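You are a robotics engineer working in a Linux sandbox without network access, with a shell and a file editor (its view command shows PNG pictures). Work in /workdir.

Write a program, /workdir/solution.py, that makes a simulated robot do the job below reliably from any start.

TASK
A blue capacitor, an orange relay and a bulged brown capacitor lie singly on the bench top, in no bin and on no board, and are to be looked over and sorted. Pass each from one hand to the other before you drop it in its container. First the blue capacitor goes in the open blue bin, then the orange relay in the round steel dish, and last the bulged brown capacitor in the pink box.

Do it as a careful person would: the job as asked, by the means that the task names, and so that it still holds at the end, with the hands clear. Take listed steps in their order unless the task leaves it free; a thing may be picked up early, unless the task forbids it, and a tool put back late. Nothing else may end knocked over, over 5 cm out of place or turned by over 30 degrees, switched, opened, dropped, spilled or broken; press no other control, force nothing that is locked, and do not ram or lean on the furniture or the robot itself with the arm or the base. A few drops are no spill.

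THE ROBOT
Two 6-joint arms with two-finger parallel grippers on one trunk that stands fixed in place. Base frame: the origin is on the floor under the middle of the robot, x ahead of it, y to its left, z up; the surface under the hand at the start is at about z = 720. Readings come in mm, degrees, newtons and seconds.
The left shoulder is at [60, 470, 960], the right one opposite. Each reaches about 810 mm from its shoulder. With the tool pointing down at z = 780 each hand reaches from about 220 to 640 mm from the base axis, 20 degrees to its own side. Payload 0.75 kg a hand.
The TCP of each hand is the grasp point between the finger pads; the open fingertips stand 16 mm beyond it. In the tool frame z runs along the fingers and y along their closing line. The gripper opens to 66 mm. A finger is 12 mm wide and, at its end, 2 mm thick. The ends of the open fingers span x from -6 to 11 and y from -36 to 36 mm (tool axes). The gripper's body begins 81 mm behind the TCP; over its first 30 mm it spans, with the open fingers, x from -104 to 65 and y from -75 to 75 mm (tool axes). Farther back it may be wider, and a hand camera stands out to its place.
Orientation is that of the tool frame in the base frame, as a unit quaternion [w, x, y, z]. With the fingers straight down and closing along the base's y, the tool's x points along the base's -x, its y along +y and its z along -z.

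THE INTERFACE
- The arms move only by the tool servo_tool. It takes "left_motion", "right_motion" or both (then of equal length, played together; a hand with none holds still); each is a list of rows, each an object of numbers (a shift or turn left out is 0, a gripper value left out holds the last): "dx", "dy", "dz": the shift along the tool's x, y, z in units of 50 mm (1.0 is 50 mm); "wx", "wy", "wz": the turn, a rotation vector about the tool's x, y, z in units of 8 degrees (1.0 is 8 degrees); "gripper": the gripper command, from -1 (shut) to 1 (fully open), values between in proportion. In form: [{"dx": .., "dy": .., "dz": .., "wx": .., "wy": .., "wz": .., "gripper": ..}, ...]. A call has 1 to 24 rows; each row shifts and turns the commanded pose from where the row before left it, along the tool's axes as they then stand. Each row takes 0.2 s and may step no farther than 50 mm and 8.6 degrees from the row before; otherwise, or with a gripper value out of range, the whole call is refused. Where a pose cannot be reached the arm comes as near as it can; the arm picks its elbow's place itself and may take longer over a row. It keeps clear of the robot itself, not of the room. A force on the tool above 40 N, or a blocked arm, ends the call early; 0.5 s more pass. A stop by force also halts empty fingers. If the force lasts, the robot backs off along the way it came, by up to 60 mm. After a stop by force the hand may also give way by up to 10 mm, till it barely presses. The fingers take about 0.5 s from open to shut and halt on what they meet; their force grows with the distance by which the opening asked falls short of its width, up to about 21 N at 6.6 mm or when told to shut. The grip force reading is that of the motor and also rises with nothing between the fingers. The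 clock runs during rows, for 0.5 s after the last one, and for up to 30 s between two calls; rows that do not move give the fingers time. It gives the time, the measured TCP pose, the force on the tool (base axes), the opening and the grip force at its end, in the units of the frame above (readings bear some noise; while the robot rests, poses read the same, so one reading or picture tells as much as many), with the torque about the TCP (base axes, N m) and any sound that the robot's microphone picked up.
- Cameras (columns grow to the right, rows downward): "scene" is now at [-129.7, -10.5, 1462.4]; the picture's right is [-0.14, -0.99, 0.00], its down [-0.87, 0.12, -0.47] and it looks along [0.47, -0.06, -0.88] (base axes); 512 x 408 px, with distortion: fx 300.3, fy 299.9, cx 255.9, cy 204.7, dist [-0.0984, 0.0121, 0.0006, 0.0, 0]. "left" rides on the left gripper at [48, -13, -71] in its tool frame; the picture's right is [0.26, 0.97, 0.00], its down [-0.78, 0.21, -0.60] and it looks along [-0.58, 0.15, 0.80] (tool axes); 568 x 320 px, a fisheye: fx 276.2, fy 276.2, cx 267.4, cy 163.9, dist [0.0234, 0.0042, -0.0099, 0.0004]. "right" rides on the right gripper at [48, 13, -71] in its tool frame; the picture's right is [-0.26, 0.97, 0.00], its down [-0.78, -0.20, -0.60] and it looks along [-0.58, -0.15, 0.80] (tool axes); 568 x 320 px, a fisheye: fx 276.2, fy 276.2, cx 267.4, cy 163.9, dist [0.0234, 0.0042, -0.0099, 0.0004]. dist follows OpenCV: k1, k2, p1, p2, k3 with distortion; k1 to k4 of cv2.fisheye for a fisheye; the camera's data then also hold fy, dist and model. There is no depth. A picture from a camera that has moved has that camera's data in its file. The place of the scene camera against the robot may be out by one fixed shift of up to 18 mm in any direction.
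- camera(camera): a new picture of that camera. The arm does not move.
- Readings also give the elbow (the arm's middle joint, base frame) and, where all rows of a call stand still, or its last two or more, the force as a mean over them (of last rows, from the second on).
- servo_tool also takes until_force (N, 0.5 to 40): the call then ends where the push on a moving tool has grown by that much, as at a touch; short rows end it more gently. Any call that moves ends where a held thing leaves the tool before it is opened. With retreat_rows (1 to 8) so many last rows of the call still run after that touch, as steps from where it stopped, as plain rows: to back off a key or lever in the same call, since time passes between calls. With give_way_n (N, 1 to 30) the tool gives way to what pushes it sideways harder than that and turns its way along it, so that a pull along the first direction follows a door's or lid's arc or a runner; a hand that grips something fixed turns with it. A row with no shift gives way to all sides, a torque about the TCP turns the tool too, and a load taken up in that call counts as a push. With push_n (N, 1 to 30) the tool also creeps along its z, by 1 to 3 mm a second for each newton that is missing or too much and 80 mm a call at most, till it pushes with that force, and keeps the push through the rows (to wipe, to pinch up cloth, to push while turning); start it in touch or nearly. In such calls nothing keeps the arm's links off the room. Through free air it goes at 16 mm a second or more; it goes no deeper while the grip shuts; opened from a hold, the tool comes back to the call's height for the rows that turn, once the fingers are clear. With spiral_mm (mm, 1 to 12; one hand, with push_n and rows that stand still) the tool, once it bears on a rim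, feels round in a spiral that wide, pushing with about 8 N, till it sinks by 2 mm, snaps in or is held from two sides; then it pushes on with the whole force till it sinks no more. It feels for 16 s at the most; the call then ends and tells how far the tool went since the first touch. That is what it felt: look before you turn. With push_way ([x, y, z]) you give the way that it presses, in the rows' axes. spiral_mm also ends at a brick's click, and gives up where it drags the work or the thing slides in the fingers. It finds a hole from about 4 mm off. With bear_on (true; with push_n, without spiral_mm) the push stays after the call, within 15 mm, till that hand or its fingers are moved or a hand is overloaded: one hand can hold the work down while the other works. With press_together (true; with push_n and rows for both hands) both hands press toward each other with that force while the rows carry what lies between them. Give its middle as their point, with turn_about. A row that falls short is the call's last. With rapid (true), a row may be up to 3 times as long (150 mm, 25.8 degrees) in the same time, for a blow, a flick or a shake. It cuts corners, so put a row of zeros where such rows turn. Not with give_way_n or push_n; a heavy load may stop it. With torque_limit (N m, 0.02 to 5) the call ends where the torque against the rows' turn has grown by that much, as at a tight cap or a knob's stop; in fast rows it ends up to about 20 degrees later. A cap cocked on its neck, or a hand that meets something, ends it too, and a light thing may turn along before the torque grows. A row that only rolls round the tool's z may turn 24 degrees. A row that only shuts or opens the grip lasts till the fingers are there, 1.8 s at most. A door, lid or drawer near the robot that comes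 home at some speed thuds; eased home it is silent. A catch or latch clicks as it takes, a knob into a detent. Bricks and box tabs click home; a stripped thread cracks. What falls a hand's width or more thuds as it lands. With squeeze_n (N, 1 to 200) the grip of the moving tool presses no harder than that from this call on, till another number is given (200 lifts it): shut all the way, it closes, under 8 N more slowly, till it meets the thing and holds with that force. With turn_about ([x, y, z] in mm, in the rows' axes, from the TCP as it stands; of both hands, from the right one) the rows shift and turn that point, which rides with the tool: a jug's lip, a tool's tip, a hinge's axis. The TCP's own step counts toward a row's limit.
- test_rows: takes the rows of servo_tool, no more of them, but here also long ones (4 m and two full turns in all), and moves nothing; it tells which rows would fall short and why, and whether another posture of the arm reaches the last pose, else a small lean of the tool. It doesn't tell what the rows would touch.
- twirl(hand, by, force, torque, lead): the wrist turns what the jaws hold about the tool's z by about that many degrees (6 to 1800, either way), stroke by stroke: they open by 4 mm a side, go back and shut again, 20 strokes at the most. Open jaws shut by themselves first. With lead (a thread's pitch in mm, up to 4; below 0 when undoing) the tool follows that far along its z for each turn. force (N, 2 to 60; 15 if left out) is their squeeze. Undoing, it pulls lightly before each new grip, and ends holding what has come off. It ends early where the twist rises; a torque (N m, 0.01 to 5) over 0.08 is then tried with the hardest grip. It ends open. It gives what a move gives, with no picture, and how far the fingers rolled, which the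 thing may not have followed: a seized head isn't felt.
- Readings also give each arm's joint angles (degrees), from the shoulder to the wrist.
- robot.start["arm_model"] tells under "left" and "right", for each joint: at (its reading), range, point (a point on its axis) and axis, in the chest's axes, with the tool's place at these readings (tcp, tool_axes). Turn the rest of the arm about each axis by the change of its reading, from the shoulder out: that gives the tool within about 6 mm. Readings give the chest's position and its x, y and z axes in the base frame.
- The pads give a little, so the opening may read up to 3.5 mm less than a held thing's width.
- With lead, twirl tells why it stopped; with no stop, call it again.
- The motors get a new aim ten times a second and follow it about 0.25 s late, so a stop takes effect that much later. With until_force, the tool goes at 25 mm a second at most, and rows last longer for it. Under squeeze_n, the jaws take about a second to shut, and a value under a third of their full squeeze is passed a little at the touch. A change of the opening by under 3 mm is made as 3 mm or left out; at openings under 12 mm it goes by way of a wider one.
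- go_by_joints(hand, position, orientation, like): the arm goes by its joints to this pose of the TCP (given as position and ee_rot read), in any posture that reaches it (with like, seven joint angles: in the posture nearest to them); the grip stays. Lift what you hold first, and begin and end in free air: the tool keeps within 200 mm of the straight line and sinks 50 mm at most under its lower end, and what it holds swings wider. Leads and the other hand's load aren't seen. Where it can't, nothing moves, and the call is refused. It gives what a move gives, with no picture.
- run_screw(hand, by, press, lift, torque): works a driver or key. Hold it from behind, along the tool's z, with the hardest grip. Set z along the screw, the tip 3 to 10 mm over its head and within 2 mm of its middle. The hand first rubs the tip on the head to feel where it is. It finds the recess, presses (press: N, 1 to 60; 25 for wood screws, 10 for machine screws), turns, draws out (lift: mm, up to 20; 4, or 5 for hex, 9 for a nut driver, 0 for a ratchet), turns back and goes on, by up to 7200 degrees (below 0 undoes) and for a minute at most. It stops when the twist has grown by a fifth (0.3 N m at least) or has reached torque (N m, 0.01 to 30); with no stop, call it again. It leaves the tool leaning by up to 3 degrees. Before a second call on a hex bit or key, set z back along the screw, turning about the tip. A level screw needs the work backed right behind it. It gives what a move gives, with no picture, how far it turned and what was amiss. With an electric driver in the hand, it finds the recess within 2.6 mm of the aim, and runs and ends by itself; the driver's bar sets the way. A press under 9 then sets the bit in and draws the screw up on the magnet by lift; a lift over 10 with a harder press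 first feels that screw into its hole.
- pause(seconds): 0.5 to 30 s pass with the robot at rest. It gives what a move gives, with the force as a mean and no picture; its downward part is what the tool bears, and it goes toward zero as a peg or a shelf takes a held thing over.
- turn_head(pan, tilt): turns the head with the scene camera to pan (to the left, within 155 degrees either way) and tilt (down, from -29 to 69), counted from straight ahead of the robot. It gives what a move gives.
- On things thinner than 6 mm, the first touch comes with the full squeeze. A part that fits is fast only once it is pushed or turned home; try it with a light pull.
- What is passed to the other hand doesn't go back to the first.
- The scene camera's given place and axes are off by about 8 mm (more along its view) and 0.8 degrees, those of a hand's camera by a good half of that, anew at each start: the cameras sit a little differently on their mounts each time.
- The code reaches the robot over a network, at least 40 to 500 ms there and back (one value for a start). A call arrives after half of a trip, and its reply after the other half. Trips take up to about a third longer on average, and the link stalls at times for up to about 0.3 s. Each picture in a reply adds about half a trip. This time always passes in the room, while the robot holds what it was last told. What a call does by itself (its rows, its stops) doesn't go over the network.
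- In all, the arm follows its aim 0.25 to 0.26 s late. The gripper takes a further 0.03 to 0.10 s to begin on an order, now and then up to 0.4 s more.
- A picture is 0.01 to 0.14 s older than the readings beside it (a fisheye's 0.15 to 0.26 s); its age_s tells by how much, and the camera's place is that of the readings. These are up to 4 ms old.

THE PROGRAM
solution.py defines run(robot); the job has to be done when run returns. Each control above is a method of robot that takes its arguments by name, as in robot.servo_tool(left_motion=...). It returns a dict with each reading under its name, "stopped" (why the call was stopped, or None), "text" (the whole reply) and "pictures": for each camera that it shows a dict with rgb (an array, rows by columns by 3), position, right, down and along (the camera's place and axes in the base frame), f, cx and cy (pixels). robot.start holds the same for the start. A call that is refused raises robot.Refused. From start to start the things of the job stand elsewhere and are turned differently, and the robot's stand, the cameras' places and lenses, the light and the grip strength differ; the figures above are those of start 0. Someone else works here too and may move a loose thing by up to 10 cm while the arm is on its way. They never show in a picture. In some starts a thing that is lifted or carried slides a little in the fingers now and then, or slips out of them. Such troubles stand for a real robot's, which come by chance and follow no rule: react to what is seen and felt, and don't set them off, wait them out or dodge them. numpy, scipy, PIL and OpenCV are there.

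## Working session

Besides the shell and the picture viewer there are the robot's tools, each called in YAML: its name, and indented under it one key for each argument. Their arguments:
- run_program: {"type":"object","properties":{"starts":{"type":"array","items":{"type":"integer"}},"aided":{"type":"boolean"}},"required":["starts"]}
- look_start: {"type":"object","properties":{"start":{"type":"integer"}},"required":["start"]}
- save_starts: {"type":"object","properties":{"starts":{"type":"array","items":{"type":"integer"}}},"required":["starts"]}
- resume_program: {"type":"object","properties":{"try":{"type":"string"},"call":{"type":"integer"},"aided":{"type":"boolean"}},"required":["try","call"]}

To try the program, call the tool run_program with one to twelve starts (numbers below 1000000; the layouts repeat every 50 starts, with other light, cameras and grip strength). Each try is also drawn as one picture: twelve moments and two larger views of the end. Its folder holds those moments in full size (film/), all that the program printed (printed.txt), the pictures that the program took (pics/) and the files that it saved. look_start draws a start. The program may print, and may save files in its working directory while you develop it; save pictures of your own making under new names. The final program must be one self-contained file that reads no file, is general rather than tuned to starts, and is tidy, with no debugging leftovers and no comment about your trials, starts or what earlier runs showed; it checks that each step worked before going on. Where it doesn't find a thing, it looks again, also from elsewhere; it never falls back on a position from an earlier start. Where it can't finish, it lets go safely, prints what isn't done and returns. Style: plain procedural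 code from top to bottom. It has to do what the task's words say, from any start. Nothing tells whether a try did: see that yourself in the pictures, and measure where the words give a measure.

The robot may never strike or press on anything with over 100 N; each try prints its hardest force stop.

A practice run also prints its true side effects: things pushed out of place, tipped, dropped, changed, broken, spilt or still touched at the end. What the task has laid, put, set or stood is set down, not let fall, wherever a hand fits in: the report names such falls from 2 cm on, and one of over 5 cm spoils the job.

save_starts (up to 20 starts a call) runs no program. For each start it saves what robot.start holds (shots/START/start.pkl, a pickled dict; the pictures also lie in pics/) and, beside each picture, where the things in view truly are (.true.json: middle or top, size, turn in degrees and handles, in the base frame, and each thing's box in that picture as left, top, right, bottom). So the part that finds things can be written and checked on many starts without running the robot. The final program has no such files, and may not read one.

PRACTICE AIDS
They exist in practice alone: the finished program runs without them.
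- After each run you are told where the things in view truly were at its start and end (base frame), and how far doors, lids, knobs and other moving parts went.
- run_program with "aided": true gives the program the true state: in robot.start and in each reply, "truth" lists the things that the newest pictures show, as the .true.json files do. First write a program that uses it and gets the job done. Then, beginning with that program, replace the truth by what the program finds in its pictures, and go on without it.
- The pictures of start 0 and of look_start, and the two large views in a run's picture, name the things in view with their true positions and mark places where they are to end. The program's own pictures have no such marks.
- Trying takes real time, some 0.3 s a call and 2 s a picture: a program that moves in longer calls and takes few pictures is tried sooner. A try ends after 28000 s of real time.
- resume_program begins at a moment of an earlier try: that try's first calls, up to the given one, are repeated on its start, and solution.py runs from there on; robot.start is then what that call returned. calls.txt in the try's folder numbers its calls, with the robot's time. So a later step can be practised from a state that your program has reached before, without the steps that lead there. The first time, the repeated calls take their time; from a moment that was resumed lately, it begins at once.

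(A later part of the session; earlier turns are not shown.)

run_program:
  starts: [73,74,77,78,79,100,101,102]

```text
start 73: the program ran to its end; ended at 453 s after 282 calls; force stops 0; side effects: none; picture: runs/026_start73/film.png
truly, at the start (base frame, mm): blue capacitor middle [276.0, -110.0, 729.0], turned -90.0 degrees; blue parts bin middle [307.0, 164.0, 745.0], turned -76.0 degrees; orange relay middle [320.0, -56.0, 727.0], turned -60.0 degrees; steel dish middle [436.0, -34.0, 745.0], turned 14.0 degrees; bulged brown capacitor middle [256.0, 0.0, 729.0], turned -90.0 degrees; pink antistatic box middle [414.0, -199.0, 745.0], turned -87.0 degrees; sponge middle [530.0, -260.0, 736.0]; job card middle [540.0, -80.0, 720.0], turned -93.0 degrees; flux remover spray button middle [620.0, 85.0, 862.0], slid to -0.0 (shut 0.0, open 3.0); board brush middle [510.0, 80.0, 736.0], turned 0.0 degrees; parts scale tare button middle [504.0, 185.0, 739.0], slid to -0.0 (shut 0.0, open 2.0); blue ink pad middle [640.0, -135.0, 726.0], turned -90.0 degrees; flux remover can middle [620.0, 85.0, 785.0], turned -90.0 degrees; tub lid middle [700.0, -260.0, 776.0], turned -90.0 degrees; parts tub middle [700.0, -260.0, 749.0], turned -90.0 degrees; print button middle [700.0, -43.0, 784.0], slid to -0.0 (shut 0.0, open 3.0)
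truly, at the end (base frame, mm): blue capacitor middle [305.0, 162.0, 733.0], turned -51.0 degrees; blue parts bin middle [307.0, 164.0, 745.0], turned -76.0 degrees; orange relay middle [431.0, -31.0, 731.0], turned -127.0 degrees; steel dish middle [430.0, -29.0, 745.0], turned 13.0 degrees; bulged brown capacitor middle [417.0, -194.0, 733.0], turned 135.0 degrees; pink antistatic box middle [414.0, -199.0, 745.0], turned -87.0 degrees; sponge middle [530.0, -260.0, 736.0]; blue wiping cloth middle [432.0, -642.0, 801.0], its own corners [[309.0, -516.0, 801.0], [305.0, -755.0, 802.0], [546.0, -762.0, 801.0], [551.0, -523.0, 801.0]], 100% lying open; blue capacitor middle [537.0, 535.0, 742.0], turned -90.0 degrees; red control board middle [525.0, 560.0, 727.0], turned -90.0 degrees; parts scale middle [590.0, 240.0, 729.0], turned -90.0 degrees; top cabinet drawer middle [424.0, -640.0, 670.0], slid to 0.0 (shut 0.0, open 420.0); board brush middle [510.0, 80.0, 736.0], turned 0.0 degrees; red bottle cap middle [720.0, -470.0, 943.0], turned -90.0 degrees; cleaner bottle middle [720.0, -470.0, 874.0], turned -90.0 degrees; flux remover spray button middle [620.0, 85.0, 862.0], slid to -0.0 (shut 0.0, open 3.0)
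truly, parts that move: flux remover spray button slides from 0 (shut) to 3 (open) mm: -0 at the start, -0 to -0 on the way, -0 at the end; parts scale tare button slides from 0 (shut) to 2 (open) mm: -0 at the start, -0 to -0 on the way, -0 at the end; print button slides from 0 (shut) to 3 (open) mm: -0 at the start, -0 to -0 on the way, -0 at the end; top cabinet drawer slides from 0 (shut) to 420 (open) mm: 0 at the start, 0 to 0 on the way, 0 at the end; label printer switch turns from 0 (shut) to 60 (open) degrees: 0 at the start, 0 to 0 on the way, 0 at the end; green start button slides from 0 (shut) to 3 (open) mm: -0 at the start, -0 to -0 on the way, -0 at the end; board tester switch turns from 0 (shut) to 60 (open) degrees: 0 at the start, 0 to 0 on the way, 0 at the end
DROP blue c taken 50 [303.1   6.8 855.2]
F put_in ['left', 'blue c', 'blue b'] ['sort_part'] 62
The blue capacitor is in the blue bin.
DROP orange hand_over 110 [325.9 -49.5 821.9]
F hand_over ['left', 'orange'] ['sort_part'] 113
The orange relay is in the steel dish.
F hover ['left', 'brown '] ['pick'] 161
DROP brown  taken 190 [370.5  26.  886.9]
F put_in ['right', 'brown ', 'pink b'] ['sort_part'] 197
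F hover ['right', 'brown '] ['pick'] 223
F descend ['right', 'brown '] ['pick'] 234
F descend ['right', 'brown '] ['pick'] 243
F pick ['right', 'brown '] ['sort_part'] 257
The brown capacitor is in the pink box.
calls 282 t 453.4

start 74: the program ran to its end; ended at 337 s after 216 calls; force stops 0; side effects: none; picture: runs/026_start74/film.png
truly, at the start (base frame, mm): blue capacitor middle [326.0, -60.0, 729.0], turned -90.0 degrees; blue parts bin middle [340.0, 283.0, 745.0], turned -160.0 degrees; orange relay middle [370.0, -6.0, 727.0], turned -60.0 degrees; steel dish middle [464.0, -46.0, 745.0], turned -76.0 degrees; bulged brown capacitor middle [306.0, 50.0, 729.0], turned -90.0 degrees; pink antistatic box middle [377.0, -233.0, 745.0], turned 154.0 degrees; sponge middle [580.0, -210.0, 736.0]; job card middle [590.0, -30.0, 720.0], turned -93.0 degrees; parts scale tare button middle [554.0, 235.0, 739.0], slid to -0.0 (shut 0.0, open 2.0); board brush middle [560.0, 130.0, 736.0], turned 0.0 degrees; flux remover spray button middle [670.0, 135.0, 862.0], slid to -0.0 (shut 0.0, open 3.0); flux remover can middle [670.0, 135.0, 785.0], turned -90.0 degrees; blue ink pad middle [690.0, -85.0, 726.0], turned -90.0 degrees
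truly, at the end (base frame, mm): blue capacitor middle [345.0, 293.0, 733.0], turned 152.0 degrees; blue parts bin middle [340.0, 283.0, 745.0], turned -160.0 degrees; orange relay middle [469.0, -42.0, 738.0], turned 93.0 degrees; steel dish middle [464.0, -46.0, 745.0], turned -76.0 degrees; bulged brown capacitor middle [348.0, -252.0, 733.0], turned -144.0 degrees; pink antistatic box middle [377.0, -233.0, 745.0], turned 154.0 degrees; blue wiping cloth middle [482.0, -592.0, 801.0], its own corners [[359.0, -466.0, 801.0], [355.0, -705.0, 802.0], [596.0, -712.0, 801.0], [601.0, -473.0, 801.0]], 100% lying open; sponge middle [580.0, -210.0, 736.0]; top cabinet drawer middle [474.0, -590.0, 670.0], slid to 0.0 (shut 0.0, open 420.0); parts scale middle [640.0, 290.0, 729.0], turned -90.0 degrees; board brush middle [560.0, 130.0, 736.0], turned 0.0 degrees; red control board middle [575.0, 610.0, 727.0], turned -90.0 degrees; flux remover spray button middle [670.0, 135.0, 862.0], slid to -0.0 (shut 0.0, open 3.0)
truly, parts that move: parts scale tare button slides from 0 (shut) to 2 (open) mm: -0 at the start, -0 to -0 on the way, -0 at the end; flux remover spray button slides from 0 (shut) to 3 (open) mm: -0 at the start, -0 to -0 on the way, -0 at the end; top cabinet drawer slides from 0 (shut) to 420 (open) mm: 0 at the start, 0 to 0 on the way, 0 at the end; label printer switch turns from 0 (shut) to 60 (open) degrees: 0 at the start, 0 to 0 on the way, 0 at the end; green start button slides from 0 (shut) to 3 (open) mm: -0 at the start, -0 to -0 on the way, -0 at the end; print button slides from 0 (shut) to 3 (open) mm: -0 at the start, -0 to -0 on the way, -0 at the end; middle cabinet drawer slides from 0 (shut) to 420 (open) mm: 0 at the start, 0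 to 0 on the way, 0 at the end
DROP blue c hand_over 32 [325.4 -59.7 819.7]
F hand_over ['right', 'blue c'] ['sort_part'] 35
The blue capacitor is in the blue bin.
DROP orange hand_over 107 [347.8 -20.9 823.4]
F hand_over ['left', 'orange'] ['sort_part'] 110
The orange relay is in the steel dish.
DROP brown  pick 172 [303.3  45.2 821.6]
F pick ['left', 'brown '] ['sort_part'] 174
The brown capacitor is in the pink box.
calls 216 t 336.6

start 77: the program ran to its end; ended at 466 s after 299 calls; force stops 0; side effects: card was pushed out of place; picture: runs/026_start77/film.png
truly, at the start (base frame, mm): blue capacitor middle [276.0, -110.0, 729.0], turned -90.0 degrees; blue parts bin middle [311.0, 217.0, 745.0], turned -15.0 degrees; orange relay middle [320.0, -56.0, 727.0], turned -60.0 degrees; steel dish middle [394.0, 43.0, 745.0], turned 96.0 degrees; bulged brown capacitor middle [256.0, 0.0, 729.0], turned -90.0 degrees; pink antistatic box middle [402.0, -186.0, 745.0], turned 151.0 degrees; parts scale tare button middle [504.0, 185.0, 739.0], slid to -0.0 (shut 0.0, open 2.0); flux remover spray button middle [620.0, 85.0, 862.0], slid to -0.0 (shut 0.0, open 3.0); board brush middle [510.0, 80.0, 736.0], turned 0.0 degrees; flux remover can middle [620.0, 85.0, 785.0], turned -90.0 degrees; parts scale middle [590.0, 240.0, 729.0], turned -90.0 degrees; job card middle [540.0, -80.0, 720.0], turned -93.0 degrees; label printer switch middle [700.0, 13.0, 789.0], turned to 0.0 degrees (shut 0.0, open 60.0); print button middle [700.0, -43.0, 784.0], slid to -0.0 (shut 0.0, open 3.0)
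truly, at the end (base frame, mm): blue capacitor middle [310.0, 216.0, 733.0], turned -45.0 degrees; blue parts bin middle [311.0, 217.0, 745.0], turned -15.0 degrees; orange relay middle [392.0, 51.0, 731.0], turned -62.0 degrees; steel dish middle [393.0, 45.0, 745.0], turned 95.0 degrees; bulged brown capacitor middle [405.0, -186.0, 733.0], turned 43.0 degrees; pink antistatic box middle [402.0, -186.0, 745.0], turned 151.0 degrees; sponge middle [530.0, -260.0, 736.0]; blue wiping cloth middle [432.0, -642.0, 801.0], its own corners [[309.0, -516.0, 801.0], [305.0, -755.0, 802.0], [546.0, -762.0, 801.0], [551.0, -523.0, 801.0]], 100% lying open; red control board middle [525.0, 560.0, 727.0], turned -90.0 degrees; parts scale middle [590.0, 240.0, 729.0], turned -90.0 degrees; top cabinet drawer middle [424.0, -640.0, 670.0], slid to 0.0 (shut 0.0, open 420.0); board brush middle [510.0, 80.0, 736.0], turned 0.0 degrees; red bottle cap middle [720.0, -470.0, 943.0], turned -90.0 degrees; board tester switch middle [647.0, 540.0, 757.0], turned to 0.0 degrees (shut 0.0, open 60.0); flux remover spray button middle [620.0, 85.0, 862.0], slid to -0.0 (shut 0.0, open 3.0); cleaner bottle middle [720.0, -470.0, 874.0], turned -90.0 degrees
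truly, parts that move: parts scale tare button slides from 0 (shut) to 2 (open) mm: -0 at the start, -0 to -0 on the way, -0 at the end; flux remover spray button slides from 0 (shut) to 3 (open) mm: -0 at the start, -0 to -0 on the way, -0 at the end; label printer switch turns from 0 (shut) to 60 (open) degrees: 0 at the start, 0 to 0 on the way, 0 at the end; print button slides from 0 (shut) to 3 (open) mm: -0 at the start, -0 to -0 on the way, -0 at the end; board tester switch turns from 0 (shut) to 60 (open) degrees: 0 at the start, 0 to 0 on the way, 0 at the end; top cabinet drawer slides from 0 (shut) to 420 (open) mm: 0 at the start, 0 to 0 on the way, 0 at the end; green start button slides from 0 (shut) to 3 (open) mm: -0 at the start, -0 to -0 on the way, -0 at the end; label printer lid turns from 0 (shut) to 100 (open) degrees: -0 at the start, -0 to -0 on the way, -0 at the end
DROP blue c hand_over 32 [ 274.4 -106.1  825.4]
F hand_over ['right', 'blue c'] ['sort_part'] 35
F descend ['right', 'blue c'] ['pick'] 45
The blue capacitor is in the blue bin.
DROP orange taken 118 [322.8 -57.  867.7]
F put_in ['left', 'orange', 'steel '] ['sort_part'] 125
F hover ['left', 'orange'] ['pick'] 131
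F hover ['left', 'orange'] ['pick'] 153
F hover ['left', 'orange'] ['pick'] 172
F hover ['left', 'orange'] ['pick'] 191
The orange relay is in the steel dish.
DROP brown  taken 263 [345.9 -21.6 871.8]
F put_in ['right', 'brown ', 'pink b'] ['sort_part'] 270
The brown capacitor is in the pink box.
calls 299 t 466.0

start 78: the program ran to its end; ended at 459 s after 225 calls; force stops 0; side effects: none; picture: runs/026_start78/film.png
truly, at the start (base frame, mm): blue capacitor middle [276.0, -160.0, 729.0], turned -90.0 degrees; blue parts bin middle [314.0, 161.0, 745.0], turned 92.0 degrees; orange relay middle [320.0, -106.0, 727.0], turned -60.0 degrees; steel dish middle [410.0, -48.0, 745.0], turned -7.0 degrees; bulged brown capacitor middle [256.0, -50.0, 729.0], turned -90.0 degrees; pink antistatic box middle [398.0, -287.0, 745.0], turned 132.0 degrees; flux remover spray button middle [620.0, 35.0, 862.0], slid to -0.0 (shut 0.0, open 3.0); board brush middle [510.0, 30.0, 736.0], turned 0.0 degrees; parts scale tare button middle [504.0, 135.0, 739.0], slid to -0.0 (shut 0.0, open 2.0); sponge middle [530.0, -310.0, 736.0]; flux remover can middle [620.0, 35.0, 785.0], turned -90.0 degrees; job card middle [540.0, -130.0, 720.0], turned -93.0 degrees; parts scale middle [590.0, 190.0, 729.0], turned -90.0 degrees; tub lid middle [700.0, -310.0, 776.0], turned -90.0 degrees; red bottle cap middle [720.0, -520.0, 943.0], turned -90.0 degrees; blue ink pad middle [640.0, -185.0, 726.0], turned -90.0 degrees
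truly, at the end (base frame, mm): blue capacitor middle [305.0, 168.0, 733.0], turned 125.0 degrees; blue parts bin middle [314.0, 161.0, 745.0], turned 92.0 degrees; orange relay middle [411.0, -50.0, 731.0], turned 49.0 degrees; steel dish middle [410.0, -48.0, 745.0], turned -7.0 degrees; bulged brown capacitor middle [396.0, -296.0, 733.0], turned 30.0 degrees; pink antistatic box middle [398.0, -287.0, 745.0], turned 132.0 degrees; sponge middle [530.0, -310.0, 736.0]; red control board middle [525.0, 510.0, 727.0], turned -90.0 degrees; parts scale tare button middle [504.0, 135.0, 739.0], slid to -0.0 (shut 0.0, open 2.0); blue wiping cloth middle [432.0, -692.0, 801.0], its own corners [[309.0, -566.0, 801.0], [305.0, -805.0, 802.0], [546.0, -812.0, 801.0], [551.0, -573.0, 801.0]], 100% lying open; parts scale middle [590.0, 190.0, 729.0], turned -90.0 degrees; job card middle [540.0, -130.0, 720.0], turned -93.0 degrees; board tester switch middle [647.0, 490.0, 757.0], turned to 0.0 degrees (shut 0.0, open 60.0); blue capacitor middle [537.0, 665.0, 742.0], turned -90.0 degrees; tub lid middle [700.0, -310.0, 776.0], turned -90.0 degrees; top cabinet drawer middle [424.0, -690.0, 670.0], slid to 0.0 (shut 0.0, open 420.0)
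truly, parts that move: flux remover spray button slides from 0 (shut) to 3 (open) mm: -0 at the start, -0 to -0 on the way, -0 at the end; parts scale tare button slides from 0 (shut) to 2 (open) mm: -0 at the start, -0 to -0 on the way, -0 at the end; green start button slides from 0 (shut) to 3 (open) mm: -0 at the start, -0 to -0 on the way, -0 at the end; board tester switch turns from 0 (shut) to 60 (open) degrees: 0 at the start, 0 to 0 on the way, 0 at the end; print button slides from 0 (shut) to 3 (open) mm: -0 at the start, -0 to -0 on the way, -0 at the end; label printer switch turns from 0 (shut) to 60 (open) degrees: 0 at the start, 0 to 0 on the way, 0 at the end; top cabinet drawer slides from 0 (shut) to 420 (open) mm: 0 at the start, 0 to 0 on the way, 0 at the end
DROP blue c pick 31 [ 275.2 -162.5  824.8]
F pick ['right', 'blue c'] ['sort_part'] 33
The blue capacitor is in the blue bin.
DROP orange hand_over 106 [299.1 -49.4 824.4]
F hand_over ['left', 'orange'] ['sort_part'] 110
The orange relay is in the steel dish.
DROP brown  hand_over 174 [277.7 -47.5 824.7]
F hand_over ['left', 'brown '] ['sort_part'] 177
The brown capacitor is in the pink box.
calls 225 t 458.7

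start 79: the program ran to its end; ended at 343 s after 219 calls; force stops 0; side effects: none; picture: runs/026_start79/film.png
truly, at the start (base frame, mm): blue capacitor middle [276.0, -160.0, 729.0], turned -90.0 degrees; blue parts bin middle [329.0, 180.0, 745.0], turned -34.0 degrees; orange relay middle [320.0, -106.0, 727.0], turned -60.0 degrees; steel dish middle [395.0, -171.0, 745.0], turned 89.0 degrees; bulged brown capacitor middle [256.0, -50.0, 729.0], turned -90.0 degrees; pink antistatic box middle [353.0, -294.0, 745.0], turned -10.0 degrees; sponge middle [530.0, -310.0, 736.0]; flux remover spray button middle [620.0, 35.0, 862.0], slid to -0.0 (shut 0.0, open 3.0); parts scale tare button middle [504.0, 135.0, 739.0], slid to -0.0 (shut 0.0, open 2.0); board brush middle [510.0, 30.0, 736.0], turned 0.0 degrees; job card middle [540.0, -130.0, 720.0], turned -93.0 degrees; blue ink pad middle [640.0, -185.0, 726.0], turned -90.0 degrees; flux remover can middle [620.0, 35.0, 785.0], turned -90.0 degrees; tub lid middle [700.0, -310.0, 776.0], turned -90.0 degrees; parts tub middle [700.0, -310.0, 749.0], turned -90.0 degrees; parts scale middle [590.0, 190.0, 729.0], turned -90.0 degrees
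truly, at the end (base frame, mm): blue capacitor middle [313.0, 197.0, 733.0], turned 48.0 degrees; blue parts bin middle [329.0, 180.0, 745.0], turned -34.0 degrees; orange relay middle [398.0, -166.0, 731.0], turned -46.0 degrees; steel dish middle [393.0, -172.0, 745.0], turned 90.0 degrees; bulged brown capacitor middle [347.0, -295.0, 733.0], turned 33.0 degrees; pink antistatic box middle [353.0, -294.0, 745.0], turned -10.0 degrees; sponge middle [530.0, -310.0, 736.0]; red control board middle [525.0, 510.0, 727.0], turned -90.0 degrees; blue wiping cloth middle [432.0, -692.0, 801.0], its own corners [[309.0, -566.0, 801.0], [305.0, -805.0, 802.0], [546.0, -812.0, 801.0], [551.0, -573.0, 801.0]], 100% lying open; parts scale middle [590.0, 190.0, 729.0], turned -90.0 degrees; job card middle [540.0, -130.0, 720.0], turned -93.0 degrees; board tester switch middle [647.0, 490.0, 757.0], turned to 0.0 degrees (shut 0.0, open 60.0); tub lid middle [700.0, -310.0, 776.0], turned -90.0 degrees; blue capacitor middle [537.0, 665.0, 742.0], turned -90.0 degrees; red bottle cap middle [720.0, -520.0, 943.0], turned -90.0 degrees; top cabinet drawer middle [424.0, -690.0, 670.0], slid to 0.0 (shut 0.0, open 420.0)
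truly, parts that move: flux remover spray button slides from 0 (shut) to 3 (open) mm: -0 at the start, -0 to -0 on the way, -0 at the end; parts scale tare button slides from 0 (shut) to 2 (open) mm: -0 at the start, -0 to -0 on the way, -0 at the end; board tester switch turns from 0 (shut) to 60 (open) degrees: 0 at the start, 0 to 0 on the way, 0 at the end; green start button slides from 0 (shut) to 3 (open) mm: -0 at the start, -0 to -0 on the way, -0 at the end; label printer switch turns from 0 (shut) to 60 (open) degrees: 0 at the start, 0 to 0 on the way, 0 at the end; print button slides from 0 (shut) to 3 (open) mm: -0 at the start, -0 to -0 on the way, -0 at the end; top cabinet drawer slides from 0 (shut) to 420 (open) mm: 0 at the start, 0 to 0 on the way, 0 at the end
DROP blue c taken 47 [329.5 -22.4 876.6]
F put_in ['left', 'blue c', 'blue b'] ['sort_part'] 54
The blue capacitor is in the blue bin.
DROP orange hand_over 101 [311.4 -71.2 817. ]
F hand_over ['left', 'orange'] ['sort_part'] 104
The orange relay is in the steel dish.
DROP brown  hand_over 168 [272.3 -33.3 827.3]
F hand_over ['left', 'brown '] ['sort_part'] 171
The brown capacitor is in the pink box.
calls 219 t 342.8

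start 100: the program ran to its end; ended at 378 s after 210 calls; force stops 0; side effects: none; picture: runs/026_start100/film.png
truly, at the start (base frame, mm): blue capacitor middle [326.0, -110.0, 729.0], turned -90.0 degrees; blue parts bin middle [319.0, 159.0, 745.0], turned 80.0 degrees; orange relay middle [370.0, -56.0, 727.0], turned -60.0 degrees; steel dish middle [487.0, -39.0, 745.0], turned 67.0 degrees; bulged brown capacitor middle [306.0, 0.0, 729.0], turned -90.0 degrees; pink antistatic box middle [386.0, -284.0, 745.0], turned -72.0 degrees; sponge middle [580.0, -260.0, 736.0]; job card middle [590.0, -80.0, 720.0], turned -93.0 degrees; board brush middle [560.0, 80.0, 736.0], turned 0.0 degrees; parts scale tare button middle [554.0, 185.0, 739.0], slid to -0.0 (shut 0.0, open 2.0); flux remover spray button middle [670.0, 85.0, 862.0], slid to -0.0 (shut 0.0, open 3.0); blue ink pad middle [690.0, -135.0, 726.0], turned -90.0 degrees; tub lid middle [750.0, -260.0, 776.0], turned -90.0 degrees; flux remover can middle [670.0, 85.0, 785.0], turned -90.0 degrees; parts tub middle [750.0, -260.0, 749.0], turned -90.0 degrees; print button middle [750.0, -43.0, 784.0], slid to -0.0 (shut 0.0, open 3.0)
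truly, at the end (base frame, mm): blue capacitor middle [329.0, 156.0, 733.0], turned 34.0 degrees; blue parts bin middle [319.0, 159.0, 745.0], turned 80.0 degrees; orange relay middle [494.0, -37.0, 731.0], turned -50.0 degrees; steel dish middle [488.0, -44.0, 745.0], turned 63.0 degrees; bulged brown capacitor middle [391.0, -288.0, 733.0], turned 27.0 degrees; pink antistatic box middle [386.0, -284.0, 745.0], turned -72.0 degrees; blue wiping cloth middle [482.0, -642.0, 801.0], its own corners [[360.0, -516.0, 801.0], [355.0, -755.0, 802.0], [597.0, -762.0, 801.0], [601.0, -523.0, 801.0]], 100% lying open; sponge middle [580.0, -260.0, 736.0]; blue capacitor middle [587.0, 535.0, 742.0], turned -90.0 degrees; red control board middle [575.0, 560.0, 727.0], turned -90.0 degrees; parts scale middle [640.0, 240.0, 729.0], turned -90.0 degrees; top cabinet drawer middle [474.0, -640.0, 670.0], slid to 0.0 (shut 0.0, open 420.0); board brush middle [560.0, 80.0, 736.0], turned 0.0 degrees
truly, parts that move: parts scale tare button slides from 0 (shut) to 2 (open) mm: -0 at the start, -0 to -0 on the way, -0 at the end; flux remover spray button slides from 0 (shut) to 3 (open) mm: -0 at the start, -0 to -0 on the way, -0 at the end; print button slides from 0 (shut) to 3 (open) mm: -0 at the start, -0 to -0 on the way, -0 at the end; top cabinet drawer slides from 0 (shut) to 420 (open) mm: 0 at the start, 0 to 0 on the way, 0 at the end; green start button slides from 0 (shut) to 3 (open) mm: -0 at the start, -0 to -0 on the way, -0 at the end; label printer switch turns from 0 (shut) to 60 (open) degrees: 0 at the start, 0 to 0 on the way, 0 at the end
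DROP blue c taken 47 [384.5 -26.3 879.5]
F put_in ['left', 'blue c', 'blue b'] ['sort_part'] 54
The blue capacitor is in the blue bin.
DROP orange hand_over 102 [355.2 -40.1 820.2]
F hand_over ['left', 'orange'] ['sort_part'] 105
The orange relay is in the steel dish.
DROP brown  pick 166 [302.7  -2.6 819.2]
F pick ['left', 'brown '] ['sort_part'] 168
The brown capacitor is in the pink box.
calls 210 t 378.2

start 101: the program ran to its end; ended at 375 s after 223 calls; force stops 1, the hardest at 40 N; side effects: none; picture: runs/026_start101/film.png
truly, at the start (base frame, mm): blue capacitor middle [276.0, -110.0, 729.0], turned -90.0 degrees; blue parts bin middle [311.0, 250.0, 745.0], turned 108.0 degrees; orange relay middle [320.0, -56.0, 727.0], turned -60.0 degrees; steel dish middle [440.0, -15.0, 745.0], turned -97.0 degrees; bulged brown capacitor middle [256.0, 0.0, 729.0], turned -90.0 degrees; pink antistatic box middle [376.0, -170.0, 745.0], turned 105.0 degrees; sponge middle [530.0, -260.0, 736.0]; job card middle [540.0, -80.0, 720.0], turned -93.0 degrees; flux remover spray button middle [620.0, 85.0, 862.0], slid to -0.0 (shut 0.0, open 3.0); parts scale tare button middle [504.0, 185.0, 739.0], slid to -0.0 (shut 0.0, open 2.0); blue ink pad middle [640.0, -135.0, 726.0], turned -90.0 degrees; board brush middle [510.0, 80.0, 736.0], turned 0.0 degrees; tub lid middle [700.0, -260.0, 776.0], turned -90.0 degrees; print button middle [700.0, -43.0, 784.0], slid to -0.0 (shut 0.0, open 3.0); flux remover can middle [620.0, 85.0, 785.0], turned -90.0 degrees; parts tub middle [700.0, -260.0, 749.0], turned -90.0 degrees
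truly, at the end (base frame, mm): blue capacitor middle [308.0, 249.0, 733.0], turned -134.0 degrees; blue parts bin middle [311.0, 250.0, 745.0], turned 108.0 degrees; orange relay middle [438.0, -12.0, 731.0], turned -36.0 degrees; steel dish middle [435.0, -16.0, 745.0], turned -93.0 degrees; bulged brown capacitor middle [370.0, -172.0, 733.0], turned 45.0 degrees; pink antistatic box middle [376.0, -170.0, 745.0], turned 105.0 degrees; sponge middle [530.0, -260.0, 736.0]; blue wiping cloth middle [432.0, -642.0, 801.0], its own corners [[309.0, -516.0, 801.0], [305.0, -755.0, 802.0], [546.0, -762.0, 801.0], [551.0, -523.0, 801.0]], 100% lying open; parts scale tare button middle [504.0, 185.0, 739.0], slid to -0.0 (shut 0.0, open 2.0); red control board middle [525.0, 560.0, 727.0], turned -90.0 degrees; parts scale middle [590.0, 240.0, 729.0], turned -90.0 degrees; top cabinet drawer middle [424.0, -640.0, 670.0], slid to 0.0 (shut 0.0, open 420.0); board brush middle [510.0, 80.0, 736.0], turned 0.0 degrees; red bottle cap middle [720.0, -470.0, 943.0], turned -90.0 degrees; flux remover spray button middle [620.0, 85.0, 862.0], slid to -0.0 (shut 0.0, open 3.0); cleaner bottle middle [720.0, -470.0, 874.0], turned -90.0 degrees
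truly, parts that move: flux remover spray button slides from 0 (shut) to 3 (open) mm: -0 at the start, -0 to -0 on the way, -0 at the end; parts scale tare button slides from 0 (shut) to 2 (open) mm: -0 at the start, -0 to -0 on the way, -0 at the end; print button slides from 0 (shut) to 3 (open) mm: -0 at the start, -0 to -0 on the way, -0 at the end; green start button slides from 0 (shut) to 3 (open) mm: -0 at the start, -0 to -0 on the way, -0 at the end; top cabinet drawer slides from 0 (shut) to 420 (open) mm: 0 at the start, 0 to 0 on the way, 0 at the end; label printer switch turns from 0 (shut) to 60 (open) degrees: 0 at the start, 0 to 0 on the way, 0 at the end; board tester switch turns from 0 (shut) to 60 (open) degrees: 0 at the start, 0 to 0 on the way, 0 at the end; label printer lid turns from 0 (shut) to 100 (open) degrees: -0 at the start, -0 to -0 on the way, -0 at the end
DROP blue c taken 48 [338.4   8.7 875.3]
F put_in ['left', 'blue c', 'blue b'] ['sort_part'] 55
The blue capacitor is in the blue bin.
DROP orange pick 100 [321.8 -48.  814.5]
F pick ['left', 'orange'] ['sort_part'] 102
STOP 103 ['sort_part'] (left hand): the force on the tool passed its
The orange relay is in the steel dish.
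DROP brown  hand_over 168 [275.3   7.8 821.9]
F hand_over ['left', 'brown '] ['sort_part'] 171
The brown capacitor is in the pink box.
calls 223 t 375.0

start 102: the program ran to its end; ended at 334 s after 200 calls; force stops 0; side effects: none; picture: runs/026_start102/film.png
truly, at the start (base frame, mm): blue capacitor middle [326.0, -60.0, 729.0], turned -90.0 degrees; blue parts bin middle [359.0, 247.0, 745.0], turned -157.0 degrees; orange relay middle [370.0, -6.0, 727.0], turned -60.0 degrees; steel dish middle [479.0, -13.0, 745.0], turned -38.0 degrees; bulged brown capacitor middle [306.0, 50.0, 729.0], turned -90.0 degrees; pink antistatic box middle [456.0, -237.0, 745.0], turned 97.0 degrees; sponge middle [580.0, -210.0, 736.0]; job card middle [590.0, -30.0, 720.0], turned -93.0 degrees; board brush middle [560.0, 130.0, 736.0], turned 0.0 degrees; parts scale tare button middle [554.0, 235.0, 739.0], slid to -0.0 (shut 0.0, open 2.0); flux remover spray button middle [670.0, 135.0, 862.0], slid to -0.0 (shut 0.0, open 3.0); blue ink pad middle [690.0, -85.0, 726.0], turned -90.0 degrees; tub lid middle [750.0, -210.0, 776.0], turned -90.0 degrees; flux remover can middle [670.0, 135.0, 785.0], turned -90.0 degrees; parts tub middle [750.0, -210.0, 749.0], turned -90.0 degrees
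truly, at the end (base frame, mm): blue capacitor middle [322.0, 275.0, 733.0], turned 143.0 degrees; blue parts bin middle [359.0, 247.0, 745.0], turned -157.0 degrees; orange relay middle [477.0, -8.0, 731.0], turned -44.0 degrees; steel dish middle [470.0, -18.0, 745.0], turned -41.0 degrees; bulged brown capacitor middle [452.0, -244.0, 733.0], turned 32.0 degrees; pink antistatic box middle [456.0, -237.0, 745.0], turned 97.0 degrees; blue wiping cloth middle [482.0, -592.0, 801.0], its own corners [[359.0, -466.0, 801.0], [355.0, -705.0, 802.0], [596.0, -712.0, 801.0], [601.0, -473.0, 801.0]], 100% lying open; sponge middle [580.0, -210.0, 736.0]; top cabinet drawer middle [474.0, -590.0, 670.0], slid to 0.0 (shut 0.0, open 420.0); board brush middle [560.0, 130.0, 736.0], turned 0.0 degrees; parts scale middle [640.0, 290.0, 729.0], turned -90.0 degrees; red control board middle [575.0, 610.0, 727.0], turned -90.0 degrees
truly, parts that move: parts scale tare button slides from 0 (shut) to 2 (open) mm: -0 at the start, -0 to -0 on the way, -0 at the end; flux remover spray button slides from 0 (shut) to 3 (open) mm: -0 at the start, -0 to -0 on the way, -0 at the end; top cabinet drawer slides from 0 (shut) to 420 (open) mm: 0 at the start, 0 to 0 on the way, 0 at the end; label printer switch turns from 0 (shut) to 60 (open) degrees: 0 at the start, 0 to 0 on the way, 0 at the end; green start button slides from 0 (shut) to 3 (open) mm: -0 at the start, -0 to -0 on the way, -0 at the end; print button slides from 0 (shut) to 3 (open) mm: -0 at the start, -0 to -0 on the way, -0 at the end
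DROP blue c pick 31 [325.9 -66.2 821.8]
F pick ['right', 'blue c'] ['sort_part'] 33
The blue capacitor is in the blue bin.
DROP orange pick 93 [369.8  -4.7 819.6]
F pick ['left', 'orange'] ['sort_part'] 95
The orange relay is in the steel dish.
DROP brown  pick 152 [306.3  49.5 822.8]
F pick ['left', 'brown '] ['sort_part'] 154
The brown capacitor is in the pink box.
calls 200 t 334.1
```

```bash
cd /workdir && python tmp/lg.py 26.77 116 235 "orange relay" | cut -c1-125 | grep -v "^[0-9]* look" | head -190
```

```text
116 r grip [334.4 -38.  872.5] o65.9 [-6 -4  6] ['sort_part', 'hand_over'] 
117 r 4 [ 333.7 -115.6  889.8] o65.9 [ 10   8 -10] ['sort_part', 'hand_over'] 
      hand_over ['right', 'orange relay'] True
118 r 17 [ 299.5 -370.9  937.9] o65.9 [13  2  3] ['locate', 'park'] 
119 l grip [322.8 -57.  867.8] o65.6 [-4  3  2] ['locate', 'park'] 
120 l grip [322.7 -57.  868. ] o0.0 [ 0 -1  1] ['locate', 'park'] 
121 r 1 [ 298.8 -370.8  937.3] o65.9 [-2 -2 -3] ['locate', 'park'] 
122 l 24 [401.7  37.8 872.8] o0.0 [ 12 -15  -2] ['put_in', 'locate'] 
      locate ['steel dish'] True
124 l 4 [398.9  41.  793.2] o0.0 [ 3 -4  5] ['sort_part', 'put_in'] 
      put_in ['left', 'orange relay', 'steel dish'] False
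126 l 4 [398.1  42.1 819.2] o0.0 [-1  2 -8] ['sort_part'] 
127 l grip [398.5  41.6 821.7] o65.9 [ 4 -5 -7] ['sort_part'] 
128 l 5 [310.  -37.2 842. ] o65.9 [-13  26  -2] ['sort_part', 'search'] 
130 l 5 [296.1  -9.2 935.5] o65.9 [  6 -10  -4] ['sort_part', 'search'] 
      find_part ['orange relay'] [ 590.  -192.8  727.5] y40 [24 29 15] s1.00 m1.0 L0.00
      search ['orange relay'] True
      choose_grasp ['left', 'orange relay'] None
      hover ['left', 'orange relay'] None
      pick ['left', 'orange relay'] None
      choose_grasp ['left', 'orange relay'] None
      choose_nudge ['right', 'orange relay'] y40 t-6 w29+18 sk0 c-30 [-38.9  45.6   0. ]
132 l 12 [299.  368.6 943.3] o65.9 [11 -7  2] ['nudge', 'park'] 
133 l 1 [300.1 369.5 941.7] o65.9 [-8  2 -2] ['nudge', 'park'] 
      choose_nudge ['right', 'orange relay'] y40 t-6 w29+18 sk0 c-30 [-38.9  45.6   0. ]
134 r 11 [ 569.6 -210.1  823.8] o65.9 [-24 -13  -1] ['nudge', 'hover'] 
135 r 2 [ 576.1 -206.6  799.2] o65.9 [-17  -9   2] ['nudge', 'hover'] 
      find_part ['orange relay'] [ 569.4 -195.4  727.5] y35 [24 29 15] s1.00 m1.4 L0.00
      choose_nudge ['right', 'orange relay'] y35 t0 w29+18 sk0 c-28 [-34.8  48.9   0. ]
137 r 4 [ 571.4 -208.1  819. ] o65.9 [14  9 -4] ['nudge', 'hover'] 
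138 r 3 [ 557.2 -203.8  802.3] o65.9 [-26 -13   0] ['nudge', 'hover'] 
      find_part ['orange relay'] [ 570.6 -196.1  727.5] y-144 [24 29 15] s1.00 m0.8 L0.00
      choose_nudge ['right', 'orange relay'] y36 t0 w30+18 sk0 c-32 [-35.2  48.6   0. ]
      hover ['right', 'orange relay'] y36 t0 w30+18 sk0 c-32 [-35.2  48.6   0. ]
140 r grip [ 557.5 -202.7  802.9] o47.7 [-20 -11   1] ['sort_part', 'nudge'] 
141 r 3 [ 563.4 -200.7  774.6] o47.7 [-14  -8   4] ['descend', 'settle'] 
      find_part ['orange relay'] [ 570.  -196.3  727.5] y35 [24 29 15] s1.00 m1.2 L0.00
143 r 4 [ 567.2 -198.6  740.6] o47.7 [-28 -14   4] ['descend', 'settle'] 
      find_part ['orange relay'] [ 533.5 -147.7  727.5] y36 [24 29 15] s1.00 m0.9 L0.00
145 r 3 [ 568.1 -197.2  723.5] o47.7 [-19 -11   5] ['descend', 'lower'] 
      lower ['right'] True
      descend ['right', 'orange relay'] True
146 r 12 [ 532.4 -150.2  720.1] o48.0 [25 15 -8] ['sort_part', 'nudge'] 
147 r 2 [ 533.  -150.3  720.4] o47.7 [27 19 -8] ['sort_part', 'nudge'] 
148 r 7 [ 534.2 -153.1  823.9] o47.7 [-2 -1 -7] ['sort_part', 'nudge'] 
149 r grip [ 535.6 -152.4  827.4] o65.9 [-1  0 -6] ['sort_part', 'nudge'] 
      nudge ['left', 'orange relay'] None
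150 r 11 [ 300.4 -369.9  941. ] o65.9 [12  6  1] ['search', 'park'] 
151 r 1 [ 299.7 -370.4  940. ] o65.9 [-8 -5 -4] ['search', 'park'] 
152 l 14 [451.3 -41.9 897.9] o65.9 [-7  8  2] ['sort_part', 'search'] 
      find_part ['orange relay'] [ 542.7 -160.5  727.5] y-138 [24 29 15] s0.95 m1.1 L0.00
      search ['orange relay'] True
      choose_grasp ['left', 'orange relay'] None
      hover ['left', 'orange relay'] None
      pick ['left', 'orange relay'] None
      choose_grasp ['left', 'orange relay'] None
      choose_nudge ['right', 'orange relay'] y42 t0 w30+18 sk0 c-36 [-40.2  44.5   0. ]
154 l 14 [300.1 368.3 937.9] o65.9 [12 -6 -1] ['nudge', 'park'] 
155 l 1 [299.1 369.7 938.2] o65.9 [-9  3 -6] ['nudge', 'park'] 
      choose_nudge ['right', 'orange relay'] y42 t0 w30+18 sk0 c-36 [-40.2  44.5   0. ]
156 r 11 [ 532.1 -171.5  824.1] o65.9 [-24 -16  -1] ['nudge', 'hover'] 
157 r 2 [ 532.3 -170.5  798. ] o65.9 [4 2 5] ['nudge', 'hover'] 
      find_part ['orange relay'] [ 539.1 -158.6  727.5] y36 [24 29 15] s1.00 m1.2 L0.00
      choose_nudge ['right', 'orange relay'] y36 t0 w29+18 sk0 c-45 [-35.6  48.3   0. ]
      hover ['right', 'orange relay'] y36 t0 w29+18 sk0 c-45 [-35.6  48.3   0. ]
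159 r grip [ 531.5 -170.3  796.9] o46.7 [8 3 5] ['sort_part', 'nudge'] 
160 r 3 [ 530.8 -165.1  774.3] o46.7 [-19 -13   4] ['descend', 'settle'] 
      find_part ['orange relay'] [ 538.5 -158.7  727.5] y36 [24 29 15] s1.00 m1.3 L0.00
162 r 4 [ 535.1 -160.8  741.7] o46.7 [-22 -15   6] ['descend', 'settle'] 
      find_part ['orange relay'] [ 502.3 -110.2  727.5] y36 [24 29 15] s1.00 m0.7 L0.00
164 r 3 [ 538.  -158.6  723.1] o46.7 [-23 -16   5] ['descend', 'lower'] 
      lower ['right'] True
      descend ['right', 'orange relay'] True
165 r 12 [ 502.5 -110.4  720.2] o47.0 [1 0 0] ['sort_part', 'nudge'] 
166 r 2 [ 502.3 -114.5  721.4] o46.7 [-21 -16   2] ['sort_part', 'nudge'] 
167 r 8 [ 503.9 -113.8  824. ] o46.7 [-1  0 -8] ['sort_part', 'nudge'] 
168 r grip [ 504.9 -113.8  825.7] o65.9 [11 10 -5] ['sort_part', 'nudge'] 
      nudge ['left', 'orange relay'] None
169 r 11 [ 301.  -369.6  943.6] o65.9 [12  6  0] ['search', 'park'] 
170 r 1 [ 300.6 -369.9  941.7] o65.9 [-3 -2  3] ['search', 'park'] 
171 l 15 [463.9 -58.6 819.3] o65.9 [-19  26   2] ['sort_part', 'search'] 
      find_part ['orange relay'] [ 505.7 -124.6  727.5] y42 [24 29 15] s1.00 m1.0 L0.00
      search ['orange relay'] True
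      choose_grasp ['left', 'orange relay'] None
      hover ['left', 'orange relay'] None
      pick ['left', 'orange relay'] None
      choose_grasp ['left', 'orange relay'] None
      choose_nudge ['right', 'orange relay'] y42 t0 w32+18 sk0 c-45 [-39.9  44.8   0. ]
173 l 15 [304.  366.7 942. ] o65.9 [12 -6  0] ['nudge', 'park'] 
174 l 1 [301.8 368.8 939.8] o65.9 [ 7 -4  4] ['nudge', 'park'] 
      choose_nudge ['right', 'orange relay'] y42 t0 w32+18 sk0 c-45 [-39.9  44.8   0. ]
175 r 11 [ 494.8 -134.6  824.1] o65.9 [-21 -17  -1] ['nudge', 'hover'] 
176 r 2 [ 494.7 -135.   798.6] o65.9 [6 4 5] ['nudge', 'hover'] 
      find_part ['orange relay'] [ 507.4 -121.8  727.5] y-144 [24 29 15] s0.87 m0.7 L0.00
      choose_nudge ['right', 'orange relay'] y36 t0 w30+18 sk0 c-49 [-35.   48.7   0. ]
      hover ['right', 'orange relay'] y36 t0 w30+18 sk0 c-49 [-35.   48.7   0. ]
178 r grip [ 494.3 -134.8  797.7] o48.6 [6 4 5] ['sort_part', 'nudge'] 
179 r 3 [ 498.7 -126.9  772.8] o48.6 [-20 -17   3] ['descend', 'settle'] 
      find_part ['orange relay'] [ 506.8 -120.   727.5] y-144 [24 29 15] s0.83 m0.5 L0.00
181 r 4 [ 504.1 -122.6  742.5] o48.6 [-20 -17   4] ['descend', 'settle'] 
      find_part ['orange relay'] [469.8 -71.8 727.5] y-144 [24 29 15] s0.82 m0.5 L0.00
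183 r 3 [ 505.7 -120.8  723.8] o48.6 [-16 -14   6] ['descend', 'lower'] 
      lower ['right'] True
      descend ['right', 'orange relay'] True
184 r 12 [468.7 -72.6 724.4] o49.0 [-21 -21   4] ['sort_part', 'nudge'] 
185 r 2 [470.6 -74.5 722.4] o48.6 [16 17 -5] ['sort_part', 'nudge'] 
186 r 7 [469.6 -75.7 820.5] o48.6 [ 0 -1 -8] ['sort_part', 'nudge'] 
187 r grip [470.3 -75.2 822.9] o65.9 [ 9  9 -5] ['sort_part', 'nudge'] 
      nudge ['left', 'orange relay'] None
188 r 12 [ 300.1 -368.7  942.7] o65.9 [13  6  0] ['search', 'park'] 
189 r 1 [ 299.9 -369.2  941.5] o65.9 [-5 -2  1] ['search', 'park'] 
190 l 14 [441.7 -32.7 827.8] o65.9 [-20  26  -1] ['sort_part', 'search'] 
      find_part ['orange relay'] [474.5 -85.2 727.5] y42 [24 29 15] s1.00 m1.0 L0.00
      search ['orange relay'] True
      choose_grasp ['left', 'orange relay'] None
      hover ['left', 'orange relay'] None
      pick ['left', 'orange relay'] None
      choose_grasp ['left', 'orange relay'] None
      choose_nudge ['right', 'orange relay'] y42 t0 w32+18 sk0 c-32 [-40.2  44.6   0. ]
192 l 14 [302.1 368.6 938.9] o65.9 [13 -6 -1] ['nudge', 'park'] 
193 l 1 [301.9 369.4 939. ] o65.9 [ 2 -2 -2] ['nudge', 'park'] 
      choose_nudge ['right', 'orange relay'] y42 t0 w32+18 sk0 c-32 [-40.2  44.6   0. ]
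194 r 11 [462.7 -95.4 823.8] o65.9 [-19 -18  -1] ['nudge', 'hover'] 
195 r 2 [463.8 -94.2 798.6] o65.9 [5 4 6] ['nudge', 'hover'] 
      find_part ['orange relay'] [473.2 -83.1 727.5] y37 [24 29 15] s1.00 m1.1 L0.00
      choose_nudge ['right', 'orange relay'] y37 t0 w29+18 sk0 c-35 [-36.  48.   0.]
      hover ['right', 'orange relay'] y37 t0 w29+18 sk0 c-35 [-36.  48.   0.]
197 r grip [463.3 -94.4 797.3] o46.7 [5 4 5] ['sort_part', 'nudge'] 
198 r 3 [465.  -89.9 772.4] o46.7 [-17 -17   4] ['descend', 'settle'] 
      find_part ['orange relay'] [472.5 -82.7 727.5] y36 [24 29 15] s1.00 m0.9 L0.00
200 r 4 [470.  -85.  743.2] o46.7 [-14 -15   5] ['descend', 'settle'] 
      find_part ['orange relay'] [435.9 -34.6 727.5] y37 [24 29 15] s1.00 m0.8 L0.00
202 r 4 [471.5 -82.1 722.8] o46.7 [-19 -18   6] ['descend', 'lower'] 
      lower ['right'] True
      descend ['right', 'orange relay'] True
203 r 12 [434.9 -34.5 725.8] o46.7 [-20 -24   5] ['sort_part', 'nudge'] 
204 r 2 [434.9 -37.5 722.2] o46.7 [15 19 -6] ['sort_part', 'nudge'] 
205 r 7 [435.5 -36.9 823.4] o46.7 [-2  0 -9] ['sort_part', 'nudge'] 
206 r grip [437.1 -35.5 827.9] o65.9 [23 28 -1] ['sort_part', 'nudge'] 
      nudge ['left', 'orange relay'] None
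207 r 12 [ 299.  -369.9  940.2] o65.9 [11  6  0] ['search', 'park'] 
208 r 1 [ 298.6 -371.   938.6] o65.9 [-11  -4  -5] ['search', 'park'] 
209 l 13 [417.9  -9.  834.1] o65.9 [-18  25  -1] ['sort_part', 'search'] 
      find_part ['orange relay'] [442.6 -45.2 727.5] y41 [24 29 15] s0.92 m1.2 L0.00
      search ['orange relay'] True
      choose_grasp ['left', 'orange relay'] y311 t-18 w24+18 sk0 c-4 
211 l 3 [417.1 -16.3 785.3] o65.9 [ 16 -22  -6] ['pick', 'hover'] 
      find_part ['orange relay'] [439.4 -47.9 727.5] y43 [24 29 15] s1.00 m1.0 L0.00
      choose_grasp ['left', 'orange relay'] y313 t-18 w25+18 sk0 c-4 
      hover ['left', 'orange relay'] y313 t-18 w25+18 sk0 c-4 
213 l grip [416.9 -16.4 785.1] o42.9 [ 16 -22  -6] ['sort_part', 'pick'] 
214 l 4 [424.2 -31.5 775.4] o42.9 [-14  21   4] ['descend', 'settle'] 
215 l 2 [424.1 -31.2 769.7] o42.9 [-15  22   3] ['descend', 'settle'] 
      find_part ['orange relay'] [438.7 -48.6 727.5] y42 [24 29 15] s1.00 m0.8 L0.00
217 l 4 [431.9 -42.1 742. ] o42.9 [-17  22   4] ['descend', 'settle'] 
      find_part ['orange relay'] [437.8 -49.3 727.5] y43 [24 29 15] s1.00 m0.6 L0.00
219 l 3 [437.9 -49.9 725. ] o42.9 [-18  25   5] ['descend', 'lower'] 
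      lower ['left'] True
      descend ['left', 'orange relay'] True
220 l grip [438.  -49.9 725. ] o23.0 [-6  7  4] ['sort_part', 'pick'] 
221 l 7 [416.1 -25.1 816.7] o23.0 [ 16 -22  -6] ['sort_part', 'pick'] 
      pick ['left', 'orange relay'] y313 t-18 w25+18 sk0 c-4 
222 l 4 [396.9  33.5 881.5] o23.0 [-1  0 -8] ['put_in', 'locate'] 
      locate ['steel dish'] True
224 l 5 [396.5  42.6 793.9] o23.0 [ 2 -4  5] ['sort_part', 'put_in'] 
226 l 2 [394.1  43.8 785.1] o23.0 [-3  5  4] ['put_in', 'settle'] 
227 l 6 [394.9  42.  742.4] o23.0 [ 3 -2  5] ['release', 'lower'] 
      lower ['left'] True
228 l grip [394.5  41.7 742. ] o31.0 [-4  4  0] ['put_in', 'release'] 
229 l 7 [393.5  42.7 819.8] o31.0 [ 0  3 -8] ['put_in', 'release'] 
230 l grip [393.6  42.4 820.4] o65.9 [ 0  0 -8] ['put_in', 'release'] 
      release ['left', 'orange relay'] True
      put_in ['left', 'orange relay', 'steel dish'] True
231 l 3 [383.1  57.9 855.7] o65.9 [ 12 -15  -4] ['sort_part', 'search'] 
      find_part ['orange relay'] [395.7  49.7 731.5] y27 [24 29 15] s1.00 m0.5 L0.00
      search ['orange relay'] True
      sort_part ['orange relay', 'steel dish'] True
233 l 11 [299.9 369.  941.6] o65.9 [12 -6 -1] ['locate', 'park'] 
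234 l 1 [299.  369.6 940.4] o65.9 [-8  2 -1] ['locate', 'park'] 
235 r 8 [ 391.4 -180.9  880.9] o65.9 [-13 -12  -2] ['sort_part', 'locate'] 
```

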